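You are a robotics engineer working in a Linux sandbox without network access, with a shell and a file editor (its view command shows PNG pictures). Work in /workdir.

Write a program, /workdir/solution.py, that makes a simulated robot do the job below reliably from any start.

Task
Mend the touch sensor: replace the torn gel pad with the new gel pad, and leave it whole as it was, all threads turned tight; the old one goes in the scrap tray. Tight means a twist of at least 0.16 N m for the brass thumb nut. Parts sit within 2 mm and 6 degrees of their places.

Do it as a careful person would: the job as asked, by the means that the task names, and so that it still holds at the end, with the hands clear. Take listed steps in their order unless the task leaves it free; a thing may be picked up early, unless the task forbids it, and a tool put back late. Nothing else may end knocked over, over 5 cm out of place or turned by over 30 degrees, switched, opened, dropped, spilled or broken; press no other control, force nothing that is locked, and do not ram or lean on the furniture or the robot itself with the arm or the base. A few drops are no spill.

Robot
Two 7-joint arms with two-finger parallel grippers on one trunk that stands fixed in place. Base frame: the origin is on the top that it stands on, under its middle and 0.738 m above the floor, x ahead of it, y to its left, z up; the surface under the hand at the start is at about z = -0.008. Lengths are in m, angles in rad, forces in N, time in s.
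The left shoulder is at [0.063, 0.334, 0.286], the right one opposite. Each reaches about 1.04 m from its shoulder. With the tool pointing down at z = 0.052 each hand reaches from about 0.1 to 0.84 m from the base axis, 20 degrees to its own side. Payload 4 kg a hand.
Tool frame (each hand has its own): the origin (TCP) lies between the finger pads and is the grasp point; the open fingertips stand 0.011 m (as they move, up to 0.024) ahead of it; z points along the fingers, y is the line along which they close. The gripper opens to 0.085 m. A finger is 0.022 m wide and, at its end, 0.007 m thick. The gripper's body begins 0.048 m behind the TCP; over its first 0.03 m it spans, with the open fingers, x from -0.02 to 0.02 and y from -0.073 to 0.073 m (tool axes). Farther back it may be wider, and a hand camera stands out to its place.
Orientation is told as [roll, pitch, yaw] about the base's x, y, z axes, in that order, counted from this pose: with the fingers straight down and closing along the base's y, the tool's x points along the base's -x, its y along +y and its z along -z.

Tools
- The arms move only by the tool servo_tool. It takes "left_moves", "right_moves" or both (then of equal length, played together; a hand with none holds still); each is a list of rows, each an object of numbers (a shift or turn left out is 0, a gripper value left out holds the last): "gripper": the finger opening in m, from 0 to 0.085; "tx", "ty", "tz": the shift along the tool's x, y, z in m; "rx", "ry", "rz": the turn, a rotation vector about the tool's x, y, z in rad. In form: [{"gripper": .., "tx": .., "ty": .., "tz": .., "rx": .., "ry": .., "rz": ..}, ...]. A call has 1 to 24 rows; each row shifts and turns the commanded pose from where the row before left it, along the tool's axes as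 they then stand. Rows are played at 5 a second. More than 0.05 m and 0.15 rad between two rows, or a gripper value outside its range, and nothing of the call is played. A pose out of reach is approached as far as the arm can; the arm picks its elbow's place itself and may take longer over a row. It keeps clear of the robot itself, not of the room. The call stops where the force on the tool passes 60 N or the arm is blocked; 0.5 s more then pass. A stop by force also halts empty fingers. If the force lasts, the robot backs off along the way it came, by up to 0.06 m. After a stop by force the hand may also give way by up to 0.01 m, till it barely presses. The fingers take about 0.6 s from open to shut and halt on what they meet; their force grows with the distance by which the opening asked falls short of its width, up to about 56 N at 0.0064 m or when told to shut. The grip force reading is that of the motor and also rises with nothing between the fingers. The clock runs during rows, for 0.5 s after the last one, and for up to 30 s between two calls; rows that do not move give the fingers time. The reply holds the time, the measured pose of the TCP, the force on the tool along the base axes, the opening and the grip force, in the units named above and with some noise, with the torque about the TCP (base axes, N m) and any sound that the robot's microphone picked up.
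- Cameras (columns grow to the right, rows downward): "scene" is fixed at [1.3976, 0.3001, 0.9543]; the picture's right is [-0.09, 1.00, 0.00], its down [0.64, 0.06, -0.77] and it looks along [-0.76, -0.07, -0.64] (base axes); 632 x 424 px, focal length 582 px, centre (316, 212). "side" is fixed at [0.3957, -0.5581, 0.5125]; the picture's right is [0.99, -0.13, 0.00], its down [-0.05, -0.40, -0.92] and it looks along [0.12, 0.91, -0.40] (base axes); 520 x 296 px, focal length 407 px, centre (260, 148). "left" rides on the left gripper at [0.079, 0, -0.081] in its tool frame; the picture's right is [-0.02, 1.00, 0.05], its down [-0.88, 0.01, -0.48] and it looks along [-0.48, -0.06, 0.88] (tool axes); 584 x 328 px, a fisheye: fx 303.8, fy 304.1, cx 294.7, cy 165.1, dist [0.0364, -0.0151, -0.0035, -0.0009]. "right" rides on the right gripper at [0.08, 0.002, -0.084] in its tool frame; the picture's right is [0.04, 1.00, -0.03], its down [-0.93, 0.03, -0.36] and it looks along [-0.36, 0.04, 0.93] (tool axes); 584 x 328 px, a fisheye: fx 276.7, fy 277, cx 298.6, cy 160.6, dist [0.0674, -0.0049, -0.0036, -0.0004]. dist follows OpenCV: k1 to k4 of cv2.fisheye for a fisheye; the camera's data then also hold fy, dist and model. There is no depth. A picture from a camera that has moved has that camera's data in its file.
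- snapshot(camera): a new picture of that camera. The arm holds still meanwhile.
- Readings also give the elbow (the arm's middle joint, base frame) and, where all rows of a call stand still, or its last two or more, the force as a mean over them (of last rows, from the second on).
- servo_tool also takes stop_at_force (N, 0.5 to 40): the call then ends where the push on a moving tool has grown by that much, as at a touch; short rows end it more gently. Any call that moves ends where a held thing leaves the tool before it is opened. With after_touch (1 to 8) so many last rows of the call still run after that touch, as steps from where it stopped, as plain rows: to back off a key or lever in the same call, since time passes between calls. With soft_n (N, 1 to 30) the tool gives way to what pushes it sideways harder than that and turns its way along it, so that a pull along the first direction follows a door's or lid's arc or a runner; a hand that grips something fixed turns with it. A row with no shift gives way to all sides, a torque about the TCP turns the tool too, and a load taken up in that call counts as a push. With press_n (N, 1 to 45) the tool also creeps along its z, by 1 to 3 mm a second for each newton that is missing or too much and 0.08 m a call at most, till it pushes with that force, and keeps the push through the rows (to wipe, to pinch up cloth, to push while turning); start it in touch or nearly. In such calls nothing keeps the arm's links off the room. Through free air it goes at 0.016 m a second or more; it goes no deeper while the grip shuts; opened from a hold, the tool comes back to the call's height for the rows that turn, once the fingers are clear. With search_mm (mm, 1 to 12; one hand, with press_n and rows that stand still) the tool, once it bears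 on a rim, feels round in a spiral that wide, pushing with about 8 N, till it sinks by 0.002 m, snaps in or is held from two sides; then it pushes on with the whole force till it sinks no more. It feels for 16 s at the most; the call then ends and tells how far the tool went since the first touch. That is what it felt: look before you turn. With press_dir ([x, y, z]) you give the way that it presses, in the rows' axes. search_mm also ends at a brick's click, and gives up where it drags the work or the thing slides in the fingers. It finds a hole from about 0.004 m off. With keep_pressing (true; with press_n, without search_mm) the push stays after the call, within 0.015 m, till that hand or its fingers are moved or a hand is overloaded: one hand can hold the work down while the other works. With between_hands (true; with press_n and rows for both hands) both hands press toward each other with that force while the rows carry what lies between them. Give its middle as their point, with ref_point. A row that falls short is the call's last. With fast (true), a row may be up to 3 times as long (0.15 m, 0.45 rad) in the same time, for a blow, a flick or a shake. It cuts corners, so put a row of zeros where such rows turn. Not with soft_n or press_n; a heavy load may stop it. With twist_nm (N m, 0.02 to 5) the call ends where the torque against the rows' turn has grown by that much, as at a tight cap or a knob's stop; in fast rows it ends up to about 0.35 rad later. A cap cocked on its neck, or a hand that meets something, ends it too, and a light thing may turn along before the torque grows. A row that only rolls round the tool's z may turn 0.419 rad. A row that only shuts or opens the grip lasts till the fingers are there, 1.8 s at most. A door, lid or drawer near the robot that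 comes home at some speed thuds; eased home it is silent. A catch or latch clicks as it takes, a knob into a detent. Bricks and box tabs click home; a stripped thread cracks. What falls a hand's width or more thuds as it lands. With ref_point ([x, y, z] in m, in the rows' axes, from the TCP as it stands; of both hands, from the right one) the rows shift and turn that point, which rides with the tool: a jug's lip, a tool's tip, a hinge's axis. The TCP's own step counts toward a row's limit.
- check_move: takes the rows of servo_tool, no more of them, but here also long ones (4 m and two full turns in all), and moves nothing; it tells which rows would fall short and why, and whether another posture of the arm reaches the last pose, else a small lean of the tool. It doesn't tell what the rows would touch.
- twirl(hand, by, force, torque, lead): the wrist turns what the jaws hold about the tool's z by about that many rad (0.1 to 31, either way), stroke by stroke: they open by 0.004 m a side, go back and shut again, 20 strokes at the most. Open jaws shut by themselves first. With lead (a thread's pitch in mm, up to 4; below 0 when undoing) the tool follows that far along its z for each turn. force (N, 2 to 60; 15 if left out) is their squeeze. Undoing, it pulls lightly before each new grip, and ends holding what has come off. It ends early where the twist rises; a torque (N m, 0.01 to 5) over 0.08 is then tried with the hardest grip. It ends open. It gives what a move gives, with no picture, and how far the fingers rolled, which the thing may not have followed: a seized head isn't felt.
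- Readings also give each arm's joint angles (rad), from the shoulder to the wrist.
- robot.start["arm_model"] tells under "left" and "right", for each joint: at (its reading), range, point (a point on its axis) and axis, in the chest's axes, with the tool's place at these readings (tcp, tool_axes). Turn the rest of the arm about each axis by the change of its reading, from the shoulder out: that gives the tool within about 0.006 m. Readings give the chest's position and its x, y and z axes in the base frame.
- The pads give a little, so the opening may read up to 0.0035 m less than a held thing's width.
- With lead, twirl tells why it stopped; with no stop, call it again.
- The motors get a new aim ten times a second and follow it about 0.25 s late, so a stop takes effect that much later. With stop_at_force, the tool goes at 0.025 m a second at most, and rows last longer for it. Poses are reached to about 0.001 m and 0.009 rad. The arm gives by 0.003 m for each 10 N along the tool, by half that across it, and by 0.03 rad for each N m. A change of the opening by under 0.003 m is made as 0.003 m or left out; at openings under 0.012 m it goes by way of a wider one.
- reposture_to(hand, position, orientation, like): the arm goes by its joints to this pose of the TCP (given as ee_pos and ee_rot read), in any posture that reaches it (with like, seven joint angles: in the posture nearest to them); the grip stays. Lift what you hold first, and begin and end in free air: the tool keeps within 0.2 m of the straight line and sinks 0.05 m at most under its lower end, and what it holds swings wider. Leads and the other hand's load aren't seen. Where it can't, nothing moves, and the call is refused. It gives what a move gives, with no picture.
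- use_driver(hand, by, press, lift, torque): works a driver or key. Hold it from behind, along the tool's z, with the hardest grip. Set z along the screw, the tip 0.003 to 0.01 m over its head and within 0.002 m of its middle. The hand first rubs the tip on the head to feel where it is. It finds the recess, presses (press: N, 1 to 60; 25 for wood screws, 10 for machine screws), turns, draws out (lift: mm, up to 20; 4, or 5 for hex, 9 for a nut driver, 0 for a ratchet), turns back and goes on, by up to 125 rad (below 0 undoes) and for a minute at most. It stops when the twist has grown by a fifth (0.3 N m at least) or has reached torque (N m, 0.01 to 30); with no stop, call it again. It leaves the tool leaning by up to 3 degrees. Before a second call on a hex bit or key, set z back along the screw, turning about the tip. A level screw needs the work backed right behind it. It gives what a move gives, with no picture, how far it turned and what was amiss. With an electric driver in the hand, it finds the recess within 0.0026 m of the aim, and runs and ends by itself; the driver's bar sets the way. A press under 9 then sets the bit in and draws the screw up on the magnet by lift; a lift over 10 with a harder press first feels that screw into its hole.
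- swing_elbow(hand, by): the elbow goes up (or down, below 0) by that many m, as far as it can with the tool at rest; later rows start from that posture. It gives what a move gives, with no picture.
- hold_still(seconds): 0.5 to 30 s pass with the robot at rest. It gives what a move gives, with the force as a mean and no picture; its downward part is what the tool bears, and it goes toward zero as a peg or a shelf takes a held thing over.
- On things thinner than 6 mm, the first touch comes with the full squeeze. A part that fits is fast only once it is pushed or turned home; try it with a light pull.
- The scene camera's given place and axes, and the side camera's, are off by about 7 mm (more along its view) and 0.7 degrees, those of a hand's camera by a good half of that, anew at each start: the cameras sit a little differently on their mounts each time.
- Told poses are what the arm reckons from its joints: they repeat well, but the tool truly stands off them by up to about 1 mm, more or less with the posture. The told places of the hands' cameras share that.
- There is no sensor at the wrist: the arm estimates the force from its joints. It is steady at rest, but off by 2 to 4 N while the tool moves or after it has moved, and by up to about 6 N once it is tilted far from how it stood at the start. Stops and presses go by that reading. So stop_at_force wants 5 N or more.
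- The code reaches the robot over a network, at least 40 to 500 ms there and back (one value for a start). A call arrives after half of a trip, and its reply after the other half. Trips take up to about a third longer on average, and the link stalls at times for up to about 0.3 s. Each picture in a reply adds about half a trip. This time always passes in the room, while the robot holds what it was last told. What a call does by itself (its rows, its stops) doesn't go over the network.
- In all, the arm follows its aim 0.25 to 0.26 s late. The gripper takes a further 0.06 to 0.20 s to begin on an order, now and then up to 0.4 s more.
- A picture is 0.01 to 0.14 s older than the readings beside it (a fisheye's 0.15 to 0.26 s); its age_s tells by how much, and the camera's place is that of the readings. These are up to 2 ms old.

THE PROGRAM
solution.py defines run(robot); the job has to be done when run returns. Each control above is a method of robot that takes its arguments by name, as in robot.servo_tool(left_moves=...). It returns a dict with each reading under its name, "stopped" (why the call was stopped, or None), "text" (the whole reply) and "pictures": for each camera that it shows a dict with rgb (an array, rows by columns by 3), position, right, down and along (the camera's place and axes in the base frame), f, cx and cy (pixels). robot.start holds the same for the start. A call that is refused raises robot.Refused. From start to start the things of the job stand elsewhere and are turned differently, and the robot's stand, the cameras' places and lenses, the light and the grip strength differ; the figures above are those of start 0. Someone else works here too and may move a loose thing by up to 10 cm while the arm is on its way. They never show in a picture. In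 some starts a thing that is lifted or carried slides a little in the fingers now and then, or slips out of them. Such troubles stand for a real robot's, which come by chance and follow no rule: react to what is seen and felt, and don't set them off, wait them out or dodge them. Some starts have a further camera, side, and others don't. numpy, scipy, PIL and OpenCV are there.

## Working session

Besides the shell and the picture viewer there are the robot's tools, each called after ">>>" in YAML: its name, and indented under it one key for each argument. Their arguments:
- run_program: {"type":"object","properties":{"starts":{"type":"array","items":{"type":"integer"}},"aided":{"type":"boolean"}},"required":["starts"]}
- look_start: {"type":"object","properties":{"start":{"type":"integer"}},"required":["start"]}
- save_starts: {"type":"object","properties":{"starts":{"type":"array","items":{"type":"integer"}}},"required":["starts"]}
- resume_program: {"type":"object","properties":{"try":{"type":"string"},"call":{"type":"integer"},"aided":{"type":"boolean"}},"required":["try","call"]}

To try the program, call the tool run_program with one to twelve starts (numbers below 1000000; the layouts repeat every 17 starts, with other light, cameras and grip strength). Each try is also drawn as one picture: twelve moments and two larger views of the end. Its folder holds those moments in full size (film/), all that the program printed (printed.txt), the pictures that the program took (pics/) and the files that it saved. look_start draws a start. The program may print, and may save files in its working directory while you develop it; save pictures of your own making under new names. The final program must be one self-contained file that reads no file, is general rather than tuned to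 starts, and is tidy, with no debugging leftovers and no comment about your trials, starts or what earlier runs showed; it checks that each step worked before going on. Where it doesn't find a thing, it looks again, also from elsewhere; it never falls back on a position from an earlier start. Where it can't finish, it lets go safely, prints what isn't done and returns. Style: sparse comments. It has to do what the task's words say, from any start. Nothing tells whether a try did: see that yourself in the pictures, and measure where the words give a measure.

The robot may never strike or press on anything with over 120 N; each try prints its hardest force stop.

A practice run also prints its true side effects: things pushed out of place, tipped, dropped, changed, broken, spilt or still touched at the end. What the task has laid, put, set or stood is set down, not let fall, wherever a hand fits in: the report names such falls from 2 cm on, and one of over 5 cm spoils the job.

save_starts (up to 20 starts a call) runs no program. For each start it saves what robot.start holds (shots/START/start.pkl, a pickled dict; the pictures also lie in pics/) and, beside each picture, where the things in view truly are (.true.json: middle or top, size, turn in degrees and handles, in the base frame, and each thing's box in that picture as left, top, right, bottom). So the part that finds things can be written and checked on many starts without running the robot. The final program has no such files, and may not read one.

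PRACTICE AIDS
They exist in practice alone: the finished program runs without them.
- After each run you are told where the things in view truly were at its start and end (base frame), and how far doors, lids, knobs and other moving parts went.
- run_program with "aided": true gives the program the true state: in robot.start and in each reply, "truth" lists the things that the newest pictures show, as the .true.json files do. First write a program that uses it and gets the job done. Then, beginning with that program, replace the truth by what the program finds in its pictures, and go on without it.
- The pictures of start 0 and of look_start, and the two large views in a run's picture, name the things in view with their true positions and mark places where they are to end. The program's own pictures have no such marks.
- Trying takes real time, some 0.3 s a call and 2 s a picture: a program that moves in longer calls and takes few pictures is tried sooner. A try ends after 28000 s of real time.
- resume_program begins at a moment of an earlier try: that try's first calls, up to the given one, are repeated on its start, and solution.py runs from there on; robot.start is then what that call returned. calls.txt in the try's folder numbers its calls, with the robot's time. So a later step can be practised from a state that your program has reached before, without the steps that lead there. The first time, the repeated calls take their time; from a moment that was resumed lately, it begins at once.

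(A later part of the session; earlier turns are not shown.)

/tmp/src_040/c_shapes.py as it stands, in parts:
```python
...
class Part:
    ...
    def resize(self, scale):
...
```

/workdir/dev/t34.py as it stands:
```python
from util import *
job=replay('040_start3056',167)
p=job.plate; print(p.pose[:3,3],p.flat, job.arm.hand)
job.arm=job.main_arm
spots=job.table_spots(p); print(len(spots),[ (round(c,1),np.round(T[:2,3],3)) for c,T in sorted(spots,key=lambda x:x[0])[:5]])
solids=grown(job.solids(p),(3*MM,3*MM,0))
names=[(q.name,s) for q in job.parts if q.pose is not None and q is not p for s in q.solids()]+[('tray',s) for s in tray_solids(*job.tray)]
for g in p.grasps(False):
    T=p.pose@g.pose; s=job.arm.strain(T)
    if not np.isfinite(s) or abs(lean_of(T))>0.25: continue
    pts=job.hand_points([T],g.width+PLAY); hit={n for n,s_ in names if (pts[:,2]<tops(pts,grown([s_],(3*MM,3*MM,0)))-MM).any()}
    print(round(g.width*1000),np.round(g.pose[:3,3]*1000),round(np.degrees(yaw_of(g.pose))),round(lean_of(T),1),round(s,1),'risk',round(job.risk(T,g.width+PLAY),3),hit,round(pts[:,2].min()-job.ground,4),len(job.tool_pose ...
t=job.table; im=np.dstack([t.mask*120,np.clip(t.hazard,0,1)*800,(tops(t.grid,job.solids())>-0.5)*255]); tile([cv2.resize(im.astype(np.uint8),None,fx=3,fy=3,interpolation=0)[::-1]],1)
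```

```bash
cd /workdir && cat src/c_shapes.py src/f_arm.py; ls -d */ ; ls tries 2>/dev/null | tail -15
```

```text
# ---------------------------------------------------------------- part models

def rectangle(half_x, half_y, z, corner=1.0, side=1, hole=False):
    """Edge samples: the place, and the normals of the two faces that meet there."""
    rows = []
    for axis, sign in itertools.product((0, 1), (-1, 1)):
        across, along = (half_x, half_y)[axis], (half_y, half_x)[axis] - corner - 1
        for t in np.linspace(-along, along, int(along / 1.8) + 2):
            place, normal = [t, t, z], [0, 0, 0]
            place[axis], normal[axis] = sign * across, -sign if hole else sign
            rows.append([*place, *normal, 0, 0, side])
    return rows


def circle(radius, z, x=0.0, y=0.0, side=1, hole=False):
    out = -1 if hole else 1
    angles = all_round(32 if radius > 8 else 12)
    return [[x + radius * c, y + radius * s, z, out * c, out * s, 0, 0, 0, side]
            for c, s in zip(np.cos(angles), np.sin(angles))]


def mirrored(*places):
    return [[sx * x, sy * y, z] for x, y, z in places for sx in (-1, 1) for sy in (-1, 1)]


def uprights(x, y, *heights):
    return [[*p, np.sign(p[0]), 0, 0, 0, np.sign(p[1]), 0] for z in heights for p in mirrored((x, y, z))]


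def barrel(radius, *heights):
    """Edge samples between the narrow facets of a round wall."""
    def out(angle):
        return np.array([np.cos(angle), np.sin(angle), 0])

    return [[*radius * out(a) + z * UP, *out(a - np.pi / 24), *out(a + np.pi / 24)]
            for a in all_round(24) for z in heights]


def windowed(colour, thickness, half_x, half_y, seat):
    def rims(z, side):
        return (rectangle(50.2, 26.2, z + 0.2 * side, 4, side) + rectangle(half_x, half_y, z, side=side, hole=True)
                + circle(3.3, z, STUD_X, side=side, hole=True) + circle(3.3, z, -STUD_X, side=side, hole=True))

    end, bar = 25 + half_x / 2, 13 + half_y / 2
    return dict(
        colour=colour, size=(100, 52, thickness), tips=1.3, seat=seat, proud=6.5,
        tilts=(0.22, 0.55, 0.8, 1.05, 1.3, np.pi / 2), edges=rims(thickness, 1) + rims(0, -1),
        face=mirrored((44, 16, thickness), (30, 18, thickness), (30, 6, thickness), (18, 22, thickness)),
        boxes=[box(50 - end, 26, 0, thickness, x=s * end) for s in (-1, 1)]
        + [box(half_x, 26 - bar, 0, thickness, y=s * bar) for s in (-1, 1)],
        grips=[(0, 0, 0, 52, 0), (25, 0, 0, 52, 3), (-25, 0, 0, 52, 3)]
        + [(s * end, 0, 90, 50 - half_x, 7) for s in (-1, 1)] + [(0, s * bar, 0, 26 - half_y, 7) for s in (-1, 1)],
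        pivots=[(place, "z", thickness, 0) for place in mirrored((40, 19, thickness / 2), (12, 19, thickness / 2))])


# In mm at scale 1, from the middle of each part's foot.
#   tips: height of the fingertips in the grip     grips: x, y, heading in degrees, width, cost
#   seat: height of the foot in the whole sensor   proud: any higher over its seat, and it has caught
#   tilts: how it may lie after a fall             pivots: grips for righting it: place, closing axis, width, cost
STUD_X, STUD_TOP = 40, 81
DRAWINGS = {
    "base": dict(
        colour="pale", size=(160, 110, 57),
        edges=sum((circle(4.15, 10.9, x, y) for x, y, _ in mirrored((71.2, 46.2, 0))), rectangle(80.2, 55.4, 7.9)),
        face=mirrored((72, 25, 8), (72, 8, 8), (50, 47, 8), (20, 47, 8)),
        boxes=[box(80, 55, 0, 8), box(59.4, 35.4, 8, 47), box(56, 32, 47, 57),
               box(3, 3, 57, STUD_TOP, STUD_X), box(3, 3, 57, STUD_TOP, -STUD_X)]),
    "hood": dict(
        colour="reddish", size=(118.8, 70.8, 68), tips=50.5, seat=48, proud=7,
        tilts=(0.22, 0.6, 1.0, np.pi / 2, 2.05, 2.53, 2.95),
        edges=rectangle(59.2, 35, 48) + rectangle(59.6, 35.4, 0.3, side=-1) + uprights(59.1, 35, *range(6, 44, 4))
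        + rectangle(56.2, 32.4, 0, side=-1, hole=True) + rectangle(24.5, 7.6, 67.4),
        face=mirrored((48, 24, 48), (48, 8, 48), (30, 26, 48), (48, 35, 30), (20, 35, 30)),
        boxes=[box(59, 35, 45, 48), box(24.5, 7.6, 48, 67.4), *walls(59, 35, 0, 45, 2.6)],
        grips=[(0, 0, 0, 16, 0), (0, 0, 90, 50, 10)],
        pivots=[((0, 0, 64), "y", 16, 0), ((0, 0, 64), "x", 50, 0)]
        + [(place, "x", 3, 6) for place in mirrored((57.7, 10, 9))]
        + [(place, "y", 3, 6) for place in mirrored((15, 33.8, 9))]),
    "nut": dict(
        colour="brass", size=(22, 22, 15), tips=2, seat=74, proud=8.2, tilts=(0.35, np.pi / 2, 1.85, np.pi),
        edges=circle(10.9, 15.3) + 2 * circle(3.1, 15.2, hole=True)
        + barrel(11.2, *np.linspace(5.5, 13.5, 8)) + circle(10.9, 4, side=-1)
        + barrel(7, 1, 2, 3) + circle(7, 0, side=-1) + 2 * circle(3.1, 0, side=-1, hole=True),
        face=mirrored((7, 2.5, 11), (2.5, 7, 11)),
        boxes=[box(10.9, 1, 4, 15), box(9.5, 5.5, 4, 15), box(5.5, 9.5, 4, 15), box(5, 5, 0, 4)],
        grips=[(0, 0, 0, 22, 0)], pivots=[((0, 0, 9.5), "y", 22, 0), ((0, 0, 9.5), "z", 15, 0)]),
    "plate": windowed("metal", 8, 18.5, 13.5, 66),
    "ring": windowed("green", 9, 22.3, 17.3, 57),
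    "pad": dict(
        colour="pale", size=(44, 34, 24), tips=4.8, seat=53.5, proud=1.5,
        tilts=(0.45, 0.9, np.pi / 2, 1.94, 2.35, 2.75, np.pi),
        edges=rectangle(22.15, 17.25, 12) + rectangle(22.1, 17.1, 0, side=-1) + uprights(22.1, 17.1, 3, 5, 7, 9),
        face=mirrored((12, 8, 22), (7, 8, 22), (2, 8, 22)),
        boxes=[box(22, 17, 0, 12), box(17.5, 12.5, 12, 24)],
        grips=[(0, 0, 0, 34, 0), (0, 0, 90, 44, 4)], pivots=[((0, 0, 6), "y", 34, 0), ((0, 0, 6), "x", 44, 4)]),
}
Grasp = namedtuple("Grasp", "cost width pose")


class Part:
    def __init__(self, name, kind):
        self.name, self.kind, self.drawing = name, kind, DRAWINGS[kind]
        self.colour, self.small, self.thin = self.drawing["colour"], kind in ("nut", "pad"), kind in ("plate", "ring")
        self.pose = self.seat = None
        self.strayed = self.fastened = False
        self.missed = []
        self.resize(1.0)

    def resize(self, scale):
        self.scale = scale
        points, self.walls, self.caps = np.hsplit(np.array(self.drawing["edges"], float), 3)
        self.points, self.tangents = points * scale * MM, np.cross(self.caps, self.walls)
        self.tangents /= norm(self.tangents)[:, None]
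        self.sharp = (self.walls * self.caps).sum(1) < 0.5
        for key in ("size", "face", "boxes", "tips", "proud"):
            setattr(self, key, np.array(self.drawing.get(key, 0)) * scale * MM)
        self.middle = self.size * UP / 2
        self.body = np.vstack([lattice(b, self.size[0] / 8) for b in self.boxes])

    @property
    def seated(self):
        off = inv(self.seat) @ self.pose
        askew = 0 if self.kind == "nut" else abs(wrap(yaw_of(off), np.pi))
        return max(norm(off[:2, 3]), abs(off[2, 3])) < 1.5 * MM and max(askew, tilt_of(off)) < 0.06

    @property
    def on_stud(self):
        return self.kind == "nut" and apart(self.pose, self.seat) < 2.5 * MM and tilt_of(self.pose) < 0.3

    @property
    def flat(self):
        return tilt_of(self.pose) < 0.01

    @property
    def toppled(self):
        return tilt_of(self.pose) > 0.8

    def solids(self, pose=None):
        return [(self.pose if pose is None else pose, b) for b in self.boxes]

    def lit_face(self, pose):
        """Points that show its colour: on the top, or on the upper rim of a thin part that stands steeply."""
        points, up = self.face, pose[2, :3]
        if self.thin and abs(up[2]) < 0.45:
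            points = self.points[(self.walls @ up > 0.6) & (self.points @ up > 0.015)] * [1, 1, 0] + self.middle
        return apply(pose, points)

    def postures(self):
        """Ways in which it may lie on a level spot, upright first."""
        axes = np.eye(3)[1:2] if self.kind == "nut" else np.eye(3)[:2]
        poses = [frame(turn=axis * tilt) @ frame(-self.middle) for axis in axes for tilt in self.drawing["tilts"]]
        return [np.eye(4), *(raised(T, -apply(T, self.body)[:, 2].min()) for T in poses)]

    def upright_grips(self, to_turn):
        unit, leans = self.scale * MM, [0] if to_turn else (0, 0.2, -0.2, 0.4, -0.4, 0.6)
        for x, y, heading, width, cost in self.drawing["grips"]:
            for back, lean, rise in itertools.product((0, 180), leans, (0, 2.5 * MM)):
                place = x * unit, y * unit, self.tips + rise + 0.011 * abs(lean)
                yield cost + 1200 * rise, width * unit, tool(place, np.radians(heading + back), lean)

    def righting_grips(self):
        unit, headings = self.scale * MM, {"x": (np.pi / 2, 0), "y": (0, 0), "z": (0, np.pi / 2)}
        depths = np.linspace(6 * MM, 0.01 - self.size[0] / 3, 3) if self.small else [6 * MM]
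        skin = np.vstack([lattice(b, 4 * MM) for b in self.boxes])
        for place, axis, width, cost in self.drawing["pivots"]:
            gap, (heading, slant) = width * unit + PLAY, headings[axis]
            for back, lean, depth in itertools.product(all_round(2), all_round(24), depths):
                tips = tool(np.array(place) * unit, heading, lean, slant) @ level(UP * depth, back)
                points = apply(inv(tips), skin) + UP * tip_reach(gap)
                if not any(((points > low - MM) & (points < high + MM)).all(1).any() for low, high in hand_boxes(gap)):
                    yield cost + 100 * (6 * MM - depth), width * unit, tips

    def grasps(self, to_turn):
        """The ways to take it as it lies, with the tool's pose in its frame; only along its axis if it is to turn."""
        shifts = (0, 5 * MM, -5 * MM) if self.small and not to_turn else [0]
        grips = list(self.righting_grips()) if self.toppled else []
        if self.thin or not self.toppled:
            grips += self.upright_grips(to_turn)
        for (cost, width, tips), shift in itertools.product(grips, shifts):
            yield Grasp(cost + 800 * abs(shift), width, tips @ frame((shift, 0, -tip_reach(width))))


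# ---------------------------------------------------------------- the arms

def rows_along(poses):
    steps = [inv(A) @ B for A, B in zip(poses, poses[1:])]
    return [dict(zip(("tx", "ty", "tz", "rx", "ry", "rz"), map(float, [*S[:3, 3], *turn_of(S)]))) for S in steps]


class Arm:
    WRIST = np.array([0, 0, -0.31])
    UPPER_ARM, FOREARM = 0.42, 0.314
    BEHIND_HAND = np.vstack([lattice(box(0.03, 0.035, -0.11, -0.065, x=0.085), 0.015),
                             lattice(box(0.048, 0.048, -0.25, -0.1), 0.04),
                             lattice(box(0.065, 0.065, -0.37, -0.25), 0.05)])

    def __init__(self, robot, hand):
        self.robot, self.hand = robot, hand
        model = robot.start["arm_model"][hand]
        self.shoulder = np.add(robot.start["chest position"], [*model["point"][0][:2], model["point"][1][2]])
        self.sense = np.sign(model["axis"][0][2])
        self.snapped = False
        self.read(robot.start)
        self.forget_aim()
        self.mount = inv(self.pose) @ View(robot.start["pictures"][hand]).told
        self.fix = np.eye(4)
        self.home, self.stowed = self.bearing(apply(self.pose, self.WRIST)), False

    def read(self, reply):
        keys = "ee_pos", "ee_rot", "finger_gap", "grasp_force", "joint angles", "elbow"
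        position, angles, self.gap, self.squeeze, self.joints, self.elbow = (reply[f"{self.hand}_{k}"] for k in keys)
        self.pose = frame(position, Rotation.from_euler("xyz", angles).as_rotvec()) @ FINGERS_DOWN
        self.stopped, self.text = reply["stopped"] or "", reply["text"]
        self.dropped = "left the tool" in self.stopped
        self.snapped |= "snap" in self.text

    def forget_aim(self, strained=False):
        """Go on from the measured pose. Under strain the commanded one lies elsewhere, as the next move shows."""
        self.aim, self.readings = self.pose, 0 if strained else 1

    def bearing(self, point):
        return np.arctan2(*(point - self.shoulder)[1::-1])

    def twist(self, pose):
        """The wrist's roll, from the middle of its range."""
        return wrap(yaw_of(pose) - self.bearing(apply(pose, self.WRIST)) - np.pi)

    def strain(self, pose):
        """How awkward a pose is: twisted, leaning, far, near, or with a straight wrist. Infinite if out of reach."""
        if pose[2, 2] > -0.4 or abs(slant_of(pose)) > 0.95:
            return np.inf
        wrist, twist = apply(pose, self.WRIST) - self.shoulder, self.twist(pose)
        span, radius = norm(wrist), norm(wrist[:2])
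        if not 0.26 + 0.03 * (pose[2, 2] > -0.75) < span < 0.71 or radius < 0.17 or abs(twist) > 2.4:
            return np.inf
        forearm = np.arcsin(wrist[2] / span) - np.arccos(
            (self.FOREARM ** 2 + span ** 2 - self.UPPER_ARM ** 2) / (2 * self.FOREARM * span))
        out = np.array([*wrist[:2] / radius, 0])
        along, under = np.cos(forearm) * out + np.sin(forearm) * UP, np.sin(forearm) * out - np.cos(forearm) * UP
        x, y, z = pose[:3, :3].T
        bend = np.arccos(min(1, along @ z))
        swivel = abs(np.arctan2(out[0] * z[1] - out[1] * z[0], under @ z))
        roll = abs(twist + wrap(np.arctan2(along @ y, along @ x) - twist))
        if not 0.1 < bend < 1.7 + min(0.25, pose[2, 3]) or swivel > 1.2 + min(1, bend) or roll > 2.7:
            return np.inf
        return (0.5 * twist ** 2 + 3 * abs(lean_of(pose)) + 6 * abs(slant_of(pose)) + 2 * max(0, swivel - 1)
                + 30 * max(0, span - 0.66) + 8 * max(0, 0.4 - bend) + 8 * max(0, roll - 2.4))

    def raise_elbow(self, slack=0.3):
        wrist = apply(self.pose, self.WRIST) - self.shoulder
        upright, plane = np.cross(wrist, UP), np.cross(wrist, self.elbow - self.shoulder)
        if upright @ plane < np.cos(slack) * norm(upright) * norm(plane):
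            before = self.pose
            self.read(self.robot.swing_elbow(hand=self.hand, by=0.3))
            note(norm((before - self.pose)[:3, 3]) > 0.002 and ("   elbow moved the tool", (before - self.pose)[:3, 3]))
            self.forget_aim()

    def sweep(self, start, end):
        """Poses from start to end that wind the wrist the right way and keep off the arm's own base."""
        roll = self.sense * self.joints[6]
        a, b = ([*(apply(T, self.WRIST) - self.shoulder), self.twist(T), lean_of(T), slant_of(T)]
                for T in (start, end))
        a[3] = roll + wrap(a[3] - roll)
        count = min(16, int(max(apart(start, end) / 0.039, norm(np.subtract(a, b)[3:]) / 0.25)) + 1)
        nearest, poses = min(0.3, norm(a[:2]), norm(b[:2])), []
        for x, y, z, twist, lean, slant in np.linspace(a, b, count + 1)[1:-1]:
            out = max(1, nearest / np.hypot(x, y))
            wrist = self.shoulder + [x * out, y * out, z]
            poses.append(tool(wrist, self.bearing(wrist) + np.pi + twist, lean, slant) @ frame(-self.WRIST))
        return [start, *poses, end]

    def can_follow(self, poses):
        try:
            reply = self.robot.check_move(**{f"{self.hand}_moves": rows_along([self.aim, *poses])})
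        except self.robot.Refused:
            return False
        note("short" in reply["text"] and ("   check", reply["text"][:150], poses[-1][:3, 3]))
        return "short" not in reply["text"]

    def servo(self, rows, **options):
        self.read(self.robot.servo_tool(**{f"{self.hand}_moves": rows}, **options))
        if self.stopped:
            self.forget_aim()

    def move(self, *goals, gap=None, step=0.04, rest=0, touch=None):
        """Go through the goals. With touch (N), tell whether something was met on the way."""
        path = [self.aim]
        for goal in goals:
            start, change = path[-1], inv(path[-1]) @ goal
            count = int(np.ceil(max(norm(change[:3, 3]) / step, norm(turn_of(change)) / 0.135, 0.1)))
            path += [between(start, goal, (k + 1) / count) for k in range(count)]
        path += path[-1:] * rest
        for first in range(1, len(path), 24):
            piece = path[first:first + 24]
            rows = rows_along([self.aim, *piece])
            if gap is not None:
                rows[0]["gripper"] = float(gap)
            self.aim = piece[-1]
            self.servo(rows, **({"stop_at_force": touch} if touch else {}))
            if touch and "force" in self.stopped:
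                return True
            if self.stopped:
                raise Trouble(self.stopped)
            self.check_aim(2 if touch else 1)
            if not touch:
                # Rows add to the commanded pose, which the readings only scatter around.
                self.readings += 1
                self.aim = between(self.aim, self.pose, 1 / min(self.readings, 12))
        return False

    def check_aim(self, slack):
        miss = inv(self.aim) @ self.pose
        if self.readings and max(norm(miss[:3, 3]) / (4 * MM), norm(turn_of(miss)) / 0.028) > slack:
            self.forget_aim(strained=True)
            note("   miss", miss[:3, 3], turn_of(miss))
            raise Trouble("the arm fell short")

    def touch_down(self, goal, step=2 * MM, beyond=0.012, early=MM):
        """Sink to the goal and beyond until something bears the tool; a stop that comes early must repeat."""
        for _ in range(4):
            before = self.pose[2, 3]
            if not self.move(raised(goal, -beyond), step=step, touch=7):
                return False
            note("   touch at", round((self.pose - goal)[2, 3] / MM, 1), np.round((self.pose - goal)[:2, 3] / MM, 1))
            if not goal[2, 3] + early < self.pose[2, 3] < before - MM:
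                break
        return True

    def press(self, force, roll=0.0, **options):
        self.servo([{"rz": roll / 8}] * 8, press_n=force, **options)
        note("   press", force, options, self.pose[:3, 3], self.stopped[28:70], self.text.split("first touch")[1:])
        self.forget_aim(strained=not self.stopped)

    def pull_up(self, rise, tries):
        """Rise slowly, and aim higher while something holds the tool back; tells whether it got away."""
        enough = self.pose[2, 3] + 0.6 * rise
        for _ in range(tries):
            self.servo(rows_along([raised(self.aim, dz) for dz in np.linspace(0, rise, 13)]) + [{"tz": 0.0}] * 4)
            if self.stopped or self.pose[2, 3] > enough:
                break
        note("   pull", (self.pose[2, 3] - enough + 0.6 * rise) / MM, self.stopped, self.text.split(self.hand + "_contact_force")[1][:24])
        self.forget_aim(strained=not self.stopped)
        if self.dropped:
            raise Trouble(self.stopped)
        return self.pose[2, 3] > enough

    def grip(self, gap):
        self.servo([{"gripper": float(np.clip(gap, 0, 0.085))}, {"tz": 0.0}, {"tz": 0.0}])

    def twirl(self, **options):
        self.read(self.robot.twirl(hand=self.hand, **options))
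        note("   twirl", options, self.pose[:3, 3], self.gap, self.stopped, self.text.split("fingers rolled")[-1][:8])
        self.forget_aim()

    def reposture(self, radius, height, lean):
        """Untwist the arm, with the wrist at that radius and height; tells whether there was a way."""
        if self.pose[2, 3] < 0.4:
            with suppress(Trouble):
                self.move(at_height(self.aim, 0.42))
        present = self.bearing(apply(self.pose, self.WRIST))
        for bearing in (*np.linspace(present, self.home, 4), self.home + 0.25, self.home - 0.25):
            wrist = apply(level(self.shoulder * [1, 1, 0], bearing), (radius, 0, height))
            pose = tool(wrist, bearing + np.pi, lean) @ frame(-self.WRIST)
            with suppress(self.robot.Refused):
                self.read(self.robot.reposture_to(
                    hand=self.hand, position=pose[:3, 3].tolist(),
                    orientation=Rotation.from_matrix((pose @ FINGERS_DOWN)[:3, :3]).as_euler("xyz").tolist(),
                    like=[float(self.sense * bearing), 0.2, 0.0, 1.2, 0.0, 1.2, 0.0]))
                note("   reposture", self.hand, self.joints, self.stopped)
                self.forget_aim()
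                return True
        return False

    def stow(self):
        self.stowed = self.stowed or self.reposture(0.2, 0.9, 1.2)

    def unstow(self):
        self.reposture(0.38, 0.73, 0.2)
        self.stowed = False

    def untangle(self):
        """Undo a flip of the shoulder or the wrist."""
        if max(abs(self.joints[2]), abs(self.joints[4])) > 1.6 or self.joints[5] < 0:
            self.unstow()

    def view(self):
        return View(self.robot.snapshot(camera=self.hand)["pictures"][self.hand], self)


dev/
pics/
runs/
shots/
src/
start0/
```

```bash
cd /workdir/dev && tail -40 ../runs/040_start3056/log.txt | cut -c1-220; cat ../runs/040_start3056/printed.txt | tail -10; time python3 t34.py
```

```text
[ 64  145.8]    grip 0.0172 81.4000 0.0171 [ 0.4 -0.1  0. ] twist 0.6900 0.0000 0.0000 [ 0.  0. 79.]
[ 65  150.0]    HEARD : pop
[ 65  150.0]    pull 29.4000  : [-2.3, -0.2, 0.2] | left
[ 70  162.2]    touch at 0.8000 [ 1.3 -0.4]
[ 75  167.6] inspect dust hood [0.88 0.84 0.81] [ 0.415   0.3106 -0.0045] [ 0.1 -0.3  0. ] -0.0000
[ 88  186.1] sensor [ 0.6085  0.3862 -0.0045] 45.2006 1.0719 [-0.0041  0.0008 -0.0028] [ 0.0005  0.0023 -0.0042] [0.99 0.99 0.97 1.   0.99 0.97 0.99 0.91 0.99 0.94 0.99 0.99 0.99 0.96 0.96 0.99 0.76 0.9  0.97 1.   0.43 0
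[ 88  186.1] sensor [ 0.6086  0.3863 -0.0045] 45.1825 1.0719 [-0.0041  0.0008 -0.0028] [ 0.0005  0.0023 -0.0042] [0.99 0.7  0.94 0.99 0.39 0.93 0.99 0.56 0.97]
[ 88  186.1] === bring first thumb nut put_aside
[ 94  193.7] inspect first thumb nut [0.93 0.9  0.87] [0.5784 0.3559 0.0773] [0.  0.  2.5] 0.0000
[ 97  275.4]    twirl {'by': -31.0, 'lead': -1.0, 'force': 30} [0.5787 0.3557 0.1084] 0.0352  : -16.05
[ 99  345.1]    twirl {'by': -31.0, 'lead': -1.0, 'force': 30} [0.5786 0.3554 0.1081] 0.0348  : -12.56
[101  351.1]    pull 3.3000  : [-1.4, -1.4, -1.0] | lef
[102  352.6]    grip 0.0236 80.0000 0.0236 [-0.   0.4 -6.7] twist -0.0500 0.0000 0.0000 [ 0.  0. 27.]
[103  356.6]    pull 29.9000  : [-0.1, -1.2, -1.0] | lef
[110  375.2]    touch at 1.2000 [0.4 0.3]
[111  376.7]    touch at 1.1000 [0.7 0.3]
[116  381.8] inspect first thumb nut [0.97 0.94 0.91] [ 0.6534  0.2669 -0.0045] [ 0.8 -0.4  0. ] -0.0000
[116  381.8] === bring second thumb nut put_aside
[121  386.3] inspect second thumb nut [0.95 0.92 0.89] [0.6389 0.4167 0.0749] [0.  0.  0.1] 0.0000
[124  466.9]    twirl {'by': -31.0, 'lead': -1.0, 'force': 30} [0.6393 0.4172 0.1076] 0.0352  : -15.70
[126  537.0]    twirl {'by': -31.0, 'lead': -1.0, 'force': 30} [0.6394 0.4168 0.1075] 0.0352  : -12.56
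[128  542.8]    pull 0.0000  : [1.4, 0.3, -9.9] | left_
[131  634.6]    twirl {'by': -31.0, 'lead': -1.0, 'force': 30} [0.6394 0.4168 0.1104] 0.0352 it turns too hard, or the strokes slip, at about 1.20 N m : -10.33
[133  640.4]    pull 3.3000  : [-1.6, -1.3, -1.3] | lef
[134  641.8]    grip 0.0236 87.9000 0.0236 [ 0.7  0.2 -9. ] twist 0.1200 0.0000 0.0000 [ 0.  0. 27.]
[135  645.8]    pull 30.1000  : [-0.3, -1.1, -2.1] | lef
[140  657.4]    touch at 3.7000 [0.5 0.5]
[141  658.8]    touch at 3.7000 [0.8 0.5]
[146  663.8] inspect second thumb nut [0.96 0.93 0.9 ] [ 0.473   0.4012 -0.0045] [ 1.2 -0.6  0. ] -0.0000
[146  663.8] === bring clamp plate put_aside
[151  668.7] inspect clamp plate [0.99 0.96 0.93] [0.6083 0.3864 0.0662] [-0.2  0.3  0. ] 0.1000
[154  675.2]    grip 0.0560 85.7000 0.0557 [-0.3  0.2  0.4] twist 0.6900 0.0000 0.0000 [ 0.  0. 22.]
[155  679.2]    pull 30.0000  : [-2.8, -1.3, -3.7] | lef
[157  682.8] !! clamp plate: stopped in row 10 (left hand): the held thing left the tool; the commanded pose is now the measured one
[167  697.6]    likeliest 2 clamp plate [((0.8), ([0.5047, 0.2742, 0.0004]), 0), ((0.8), ([0.5047, 0.2742, 0.0004]), 0), ((0.8), ([0.5047, 0.2742, 0.0004]), 0)]
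[167  697.6]    confirm clamp plate [ 0.5047  0.2742 -0.0039] [49.2574  0.    ]
[169  714.3]    reposture left [-0.003, -0.106, -0.122, 1.005, -0.058, 1.04, 0.037] 
[170  716.5]    reposture right [0.801, 0.159, -0.035, 1.323, 0.005, 1.456, 0.002] 
[170  716.5] !! Stopped: the clamp plate cannot be grasped where it lies. Not done: take off the clamp plate; take off the light ring; put the torn gel pad in the scrap tray; fit the new gel pad; fit the light ring; fit 
[173  722.5]    reposture right [0.75, -0.108, -0.056, 1.007, -0.031, 1.042, 0.021] 
clamp plate: stopped in row 10 (left hand): the held thing left the tool; the commanded pose is now the measured one
Stopped: the clamp plate cannot be grasped where it lies. Not done: take off the clamp plate; take off the light ring; put the torn gel pad in the scrap tray; fit the new gel pad; fit the light ring; fit the clamp plate; fit the second thumb nut; fit the first thumb nut; fit the dust hood.
wall 729
clamp plate: stopped in row 10 (left hand): the held thing left the tool; the commanded pose is now the measured one
replay ended 168 servo_tool
[ 0.5047  0.2742 -0.0039] True left
80 [(np.float64(1.8), array([0.368, 0.176])), (np.float64(1.8), array([0.368, 0.176])), (np.float64(1.8), array([0.368, 0.176])), (np.float64(1.8), array([0.368, 0.176])), (np.float64(1.9), array([0.383, 0.176]))]
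56 [ 0.  0. 22.] 0 -0.0 2.3 risk 0 {'tray', 'dust hood'} 0.0056 1
56 [ 0.  0. 24.] 0 -0.0 2.3 risk 0 {'tray', 'dust hood'} 0.0081 1
56 [ 4.  0. 23.] 0 0.2 3.5 risk 0 {'tray', 'dust hood'} 0.0053 1
56 [ 4.  0. 26.] 0 0.2 3.5 risk 0 {'tray', 'dust hood'} 0.0078 1
56 [-4.  0. 23.] 0 -0.2 2.7 risk 0 {'tray', 'dust hood'} 0.0053 1
56 [-4.  0. 26.] 0 -0.2 2.7 risk 0 {'tray', 'dust hood'} 0.0078 1
56 [ 0.  0. 22.] 180 0.0 0.5 risk 0 {'tray', 'dust hood'} 0.0056 1
56 [ 0.  0. 24.] 180 0.0 0.5 risk 0 {'tray', 'dust hood'} 0.0081 1
56 [-4.  0. 23.] 180 0.2 1.2 risk 0 {'tray', 'dust hood'} 0.0053 1
56 [-4.  0. 26.] 180 0.2 1.2 risk 0 {'tray', 'dust hood'} 0.0078 1
56 [ 4. -0. 23.] 180 -0.2 1.0 risk 0 {'torn gel pad', 'dust hood', 'tray', 'light ring', 'base'} 0.0053 1
56 [ 4. -0. 26.] 180 -0.2 1.0 risk 0 {'torn gel pad', 'dust hood', 'tray', 'light ring', 'base'} 0.0078 1
56 [27.  0. 22.] 0 -0.0 2.4 risk 0 {'tray', 'dust hood'} 0.0056 1
56 [27.  0. 24.] 0 -0.0 2.4 risk 0 {'tray', 'dust hood'} 0.0081 1
56 [31.  0. 23.] 0 0.2 3.7 risk 0 {'tray', 'dust hood'} 0.0053 1
56 [31.  0. 26.] 0 0.2 3.7 risk 0 {'tray', 'dust hood'} 0.0078 1
56 [23.  0. 23.] 0 -0.2 2.8 risk 0 {'tray', 'dust hood'} 0.0053 1
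56 [23.  0. 26.] 0 -0.2 2.8 risk 0 {'tray', 'dust hood'} 0.0078 1
56 [27.  0. 22.] 180 0.0 0.4 risk 0 {'tray', 'dust hood'} 0.0056 1
56 [27.  0. 24.] 180 0.0 0.4 risk 0 {'tray', 'dust hood'} 0.0081 1
56 [23.  0. 23.] 180 0.2 1.2 risk 0 {'tray', 'dust hood'} 0.0053 1
56 [23.  0. 26.] 180 0.2 1.2 risk 0 {'tray', 'dust hood'} 0.0078 1
56 [31. -0. 23.] 180 -0.2 0.9 risk 0 {'torn gel pad', 'dust hood', 'tray', 'light ring', 'base'} 0.0053 1
56 [31. -0. 26.] 180 -0.2 0.9 risk 0 {'torn gel pad', 'dust hood', 'tray', 'light ring', 'base'} 0.0078 1
56 [-27.   0.  22.] 0 -0.0 2.2 risk 0 {'dust hood'} 0.0056 1
56 [-27.   0.  24.] 0 -0.0 2.2 risk 0 {'dust hood'} 0.0081 1
56 [-23.   0.  23.] 0 0.2 3.2 risk 0 {'dust hood'} 0.0053 1
56 [-23.   0.  26.] 0 0.2 3.2 risk 0 {'dust hood'} 0.0078 1
56 [-31.   0.  23.] 0 -0.2 2.5 risk 0 {'dust hood'} 0.0053 1
56 [-31.   0.  26.] 0 -0.2 2.5 risk 0 {'dust hood'} 0.0078 1
56 [-27.   0.  22.] 180 0.0 0.5 risk 0 {'dust hood'} 0.0056 1
56 [-27.   0.  24.] 180 0.0 0.5 risk 0 {'dust hood'} 0.0081 1
56 [-31.   0.  23.] 180 0.2 1.3 risk 0 {'dust hood'} 0.0053 1
56 [-31.   0.  26.] 180 0.2 1.3 risk 0 {'dust hood'} 0.0078 1
56 [-23.  -0.  23.] 180 -0.2 1.0 risk 0 {'light ring', 'base', 'dust hood'} 0.0053 1
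56 [-23.  -0.  26.] 180 -0.2 1.0 risk 0 {'light ring', 'base', 'dust hood'} 0.0078 1
34 [-37.   0.  25.] 90 -0.0 0.1 risk 0 {'tray', 'dust hood'} 0.0039 1
34 [-37.   0.  28.] 90 -0.0 0.1 risk 0 {'tray', 'dust hood'} 0.0064 1
34 [-37.   5.  27.] 90 0.2 2.1 risk 0 {'tray', 'dust hood'} 0.0037 1
34 [-37.   5.  29.] 90 0.2 2.0 risk 0 {'tray', 'dust hood'} 0.0062 1
34 [-37.  -5.  27.] 90 -0.2 0.7 risk 0 {'tray'} 0.0037 1
34 [-37.  -5.  29.] 90 -0.2 0.7 risk 0 {'tray'} 0.0062 1
34 [37.  0. 25.] 90 -0.0 0.2 risk 0 {'light ring', 'base', 'dust hood'} 0.0039 1
34 [37.  0. 28.] 90 -0.0 0.2 risk 0 {'light ring', 'base', 'dust hood'} 0.0064 1
34 [37.  5. 27.] 90 0.2 1.2 risk 0 {'light ring', 'base', 'dust hood'} 0.0037 1
34 [37.  5. 29.] 90 0.2 1.1 risk 0 {'light ring', 'base', 'dust hood'} 0.0062 1
34 [37. -5. 27.] 90 -0.2 0.8 risk 0 {'light ring', 'base'} 0.0037 1
34 [37. -5. 29.] 90 -0.2 0.8 risk 0 {'light ring', 'base'} 0.0062 1
34 [37.  5. 27.] -90 -0.2 3.8 risk 0 {'light ring', 'base', 'dust hood'} 0.0037 1
34 [37.  5. 29.] -90 -0.2 3.7 risk 0 {'light ring', 'base', 'dust hood'} 0.0062 1
13 [  0. -21.  26.] 0 -0.0 2.3 risk 0 {'tray', 'dust hood'} 0.0026 1
13 [  0. -21.  29.] 0 -0.0 2.3 risk 0 {'tray', 'dust hood'} 0.0051 1
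13 [  5. -21.  28.] 0 0.2 3.1 risk 0 {'tray', 'dust hood'} 0.0024 1
13 [  5. -21.  30.] 0 0.2 3.1 risk 0 {'tray', 'dust hood'} 0.0049 1
13 [ -5. -21.  28.] 0 -0.2 2.6 risk 0 {'tray', 'dust hood'} 0.0024 1
13 [ -5. -21.  30.] 0 -0.2 2.6 risk 0 {'tray', 'dust hood'} 0.0049 1
13 [  0. -21.  26.] 180 0.0 0.5 risk 0 {'tray', 'dust hood'} 0.0026 1
13 [  0. -21.  29.] 180 0.0 0.5 risk 0 {'tray', 'dust hood'} 0.0051 1
13 [ -5. -21.  28.] 180 0.2 1.2 risk 0 {'tray', 'dust hood'} 0.0024 1
13 [ -5. -21.  30.] 180 0.2 1.2 risk 0 {'tray', 'dust hood'} 0.0049 1
13 [  5. -21.  28.] 180 -0.2 1.0 risk 0 {'torn gel pad', 'dust hood', 'tray', 'light ring', 'base'} 0.0024 1
13 [  5. -21.  30.] 180 -0.2 1.0 risk 0 {'torn gel pad', 'tray', 'base', 'dust hood'} 0.0049 1
13 [ 0. 21. 26.] 0 -0.0 2.4 risk 0 {'dust hood'} 0.0026 1
13 [ 0. 21. 29.] 0 -0.0 2.4 risk 0 {'dust hood'} 0.0051 1
13 [ 5. 21. 28.] 0 0.2 3.8 risk 0 {'dust hood'} 0.0024 1
13 [ 5. 21. 30.] 0 0.2 3.8 risk 0 {'dust hood'} 0.0049 1
13 [-5. 21. 28.] 0 -0.2 2.8 risk 0 {'dust hood'} 0.0024 1
13 [-5. 21. 30.] 0 -0.2 2.8 risk 0 {'dust hood'} 0.0049 1
13 [ 0. 21. 26.] 180 0.0 0.5 risk 0 {'dust hood'} 0.0026 1
13 [ 0. 21. 29.] 180 0.0 0.5 risk 0 {'dust hood'} 0.0051 1
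13 [-5. 21. 28.] 180 0.2 1.3 risk 0 {'dust hood'} 0.0024 1
13 [-5. 21. 30.] 180 0.2 1.3 risk 0 {'dust hood'} 0.0049 1
13 [ 5. 21. 28.] 180 -0.2 1.0 risk 0 {'torn gel pad', 'light ring', 'base', 'dust hood'} 0.0024 1
13 [ 5. 21. 30.] 180 -0.2 1.0 risk 0 {'torn gel pad', 'base', 'dust hood'} 0.0049 1
real	0m48.079s
user	0m47.714s
sys	0m0.398s
```

```bash
cd /workdir && ls runs/040_start3056 runs/040_start3056/pics | head -70; cat src/a_geom.py
```

```text
runs/040_start3056:
calls.txt
film
film.png
log.txt
pics
printed.txt
rec.pkl
solution.py
table.png

runs/040_start3056/pics:
000_left.json
000_left.png
000_right.json
000_right.png
000_scene.json
000_scene.png
000_side.json
000_side.png
009_left.json
009_left.png
014_left.json
014_left.png
020_left.json
020_left.png
024_left.json
024_left.png
029_left.json
029_left.png
034_left.json
034_left.png
040_left.json
040_left.png
054_left.json
054_left.png
059_left.json
059_left.png
065_left.json
065_left.png
070_left.json
070_left.png
077_left.json
077_left.png
094_left.json
094_left.png
099_left.json
099_left.png
103_left.json
103_left.png
109_left.json
109_left.png
116_left.json
116_left.png
141_left.json
141_left.png
147_left.json
147_left.png
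175_left.json
175_left.png
181_left.json
181_left.png
193_left.json
193_left.png
197_left.json
197_left.png
"""Replace the gel pad of the touch sensor."""
import heapq
import itertools
from collections import namedtuple
from contextlib import contextmanager, suppress

import cv2
import numpy as np
from scipy import ndimage
from scipy.spatial.transform import Rotation

MM = 0.001
UP = np.array([0.0, 0.0, 1.0])
FINGERS_DOWN = np.diag([-1.0, 1.0, -1.0, 1.0])
TALLEST, TALLEST_LOOSE = 0.29, 0.075
PLAY, BITE = 0.014, 0.011  # how much wider than a part the fingers open, and how much narrower they are told to shut
TIGHT = 0.26


class Trouble(Exception):
    """A step went wrong, and may be tried again."""


class Lost(Exception):
    """The job cannot go on."""


# ---------------------------------------------------------------- geometry

def frame(position=(0, 0, 0), turn=(0, 0, 0)):
    T = np.eye(4)
    T[:3, :3] = Rotation.from_rotvec(turn).as_matrix()
    T[:3, 3] = position
    return T


def level(position, yaw=0.0):
    return frame(position, (0, 0, yaw))


def tool(position, yaw, lean=0.0, slant=0.0):
    """Fingers down, leaning about the line along which they close; that line may slant."""
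    return level(position, yaw) @ frame(turn=(slant, 0, 0)) @ frame(turn=(0, lean, 0)) @ FINGERS_DOWN


def between(A, B, share):
    T = A @ frame(turn=turn_of(inv(A) @ B) * share)
    T[:3, 3] += (B - A)[:3, 3] * share
    return T


def raised(T, dz):
    return frame((0, 0, dz)) @ T


def at_height(T, z):
    return raised(T, z - T[2, 3])


def inv(T):
    return np.linalg.inv(T)


def apply(T, points):
    return np.asarray(points) @ T[:3, :3].T + T[:3, 3]


def turn_of(T):
    return Rotation.from_matrix(T[:3, :3]).as_rotvec()


def turn_between(A, B):
    return norm(turn_of(inv(A) @ B))


def yaw_of(T):
    """Heading, read off the y axis so that it holds for a pitched tool too."""
    return np.arctan2(-T[0, 1], T[1, 1])


def tilt_of(T):
    return np.arccos(np.clip(T[2, 2], -1, 1))


def lean_of(T):
    return np.arctan2(T[2, 0], -T[2, 2])


def slant_of(T):
    return np.arcsin(np.clip(T[2, 1], -1, 1))


def all_round(count):
    return np.arange(count) * 2 * np.pi / count


def wrap(angle, period=2 * np.pi):
    return (angle + period / 2) % period - period / 2


def norm(v):
    return np.linalg.norm(v, axis=-1)


def apart(A, B):
    return norm(A[:2, 3] - B[:2, 3])


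def cheapest(options):
    """The items of (cost, item) pairs, by rising cost."""
    return [item for _, item in sorted(options, key=lambda option: option[0])]


def least_cost(options):
    return min(cost for cost, _ in options)


def best_first(options, extra):
    """(cost, item) pairs by rising cost, after adding an extra cost that is reckoned only as far as needed."""
    heap = [(cost, k, False, item) for k, (cost, item) in enumerate(options) if np.isfinite(cost)]
    heapq.heapify(heap)
    while heap and np.isfinite(heap[0][0]):
        cost, k, whole, item = heapq.heappop(heap)
        if whole:
            yield cost, item
        else:
            heapq.heappush(heap, (cost + extra(item), k, True, item))


def box(half_x, half_y, z0, z1, x=0.0, y=0.0):
    return np.array([[x - half_x, y - half_y, z0], [x + half_x, y + half_y, z1]])


def walls(half_x, half_y, z0, z1, thickness):
    half = thickness / 2
    return [b for s in (-1, 1) for b in (box(half, half_y, z0, z1, x=s * (half_x - half)),
                                         box(half_x, half, z0, z1, y=s * (half_y - half)))]


def corners(b):
    return np.array(list(itertools.product(*b.T)))


def lattice(b, step):
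    axes = [np.linspace(lo, hi, int((hi - lo) / step) + 2) for lo, hi in b.T]
    return np.stack(np.meshgrid(*axes), -1).reshape(-1, 3)


def square_grid(centre, radius, cell):
    count = int(radius / cell)
    axis = np.arange(-count, count + 1) * cell
    return centre + np.stack(np.meshgrid(axis, axis, [0]), -1)[:, :, 0]


def grown(solids, margin):
    return [(T, b + np.outer([-1, 1], np.ones(3) * margin)) for T, b in solids]


def crossing(starts, ends, solid):
    """The fractions of their way at which lines enter and leave a (pose, box) solid."""
    back, b = inv(solid[0]), solid[1]
    start = apply(back, starts)
    way = apply(back, ends) - start
    way[np.abs(way) < 1e-9] = 1e-9
    t0, t1 = (b[0] - start) / way, (b[1] - start) / way
    return np.maximum(np.minimum(t0, t1).max(-1), 0), np.minimum(np.maximum(t0, t1).min(-1), 1)


def behind(points, eye, solids):
    hidden, length = np.zeros(points.shape[:-1], bool), norm(points - eye)
    for solid in solids:
        enter, leave = crossing(eye, points, solid)
        hidden |= (leave - enter) * length > 0.3 * MM
    return hidden


def tops(points, solids):
    """The height of the highest solid over or under each point."""
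    top, flat = np.full(points.shape[:-1], -1.0), points * [1, 1, 0]
    for solid in solids:
        enter, leave = crossing(flat + UP, flat - UP, solid)
        top = np.where(leave > enter, np.maximum(top, 1 - 2 * enter), top)
    return top
```

```bash
cd /workdir && python3 -c "
from PIL import Image
a=[Image.open(f'runs/040_start3056/pics/{n}_left.png').convert('RGB') for n in (193,197)]
W=Image.new('RGB',(584*2,328))
for k,i in enumerate(a): W.paste(i,(584*k,0))
W.resize((1752,492)).save('/tmp/a.png')"
```

```text
(no output)
```

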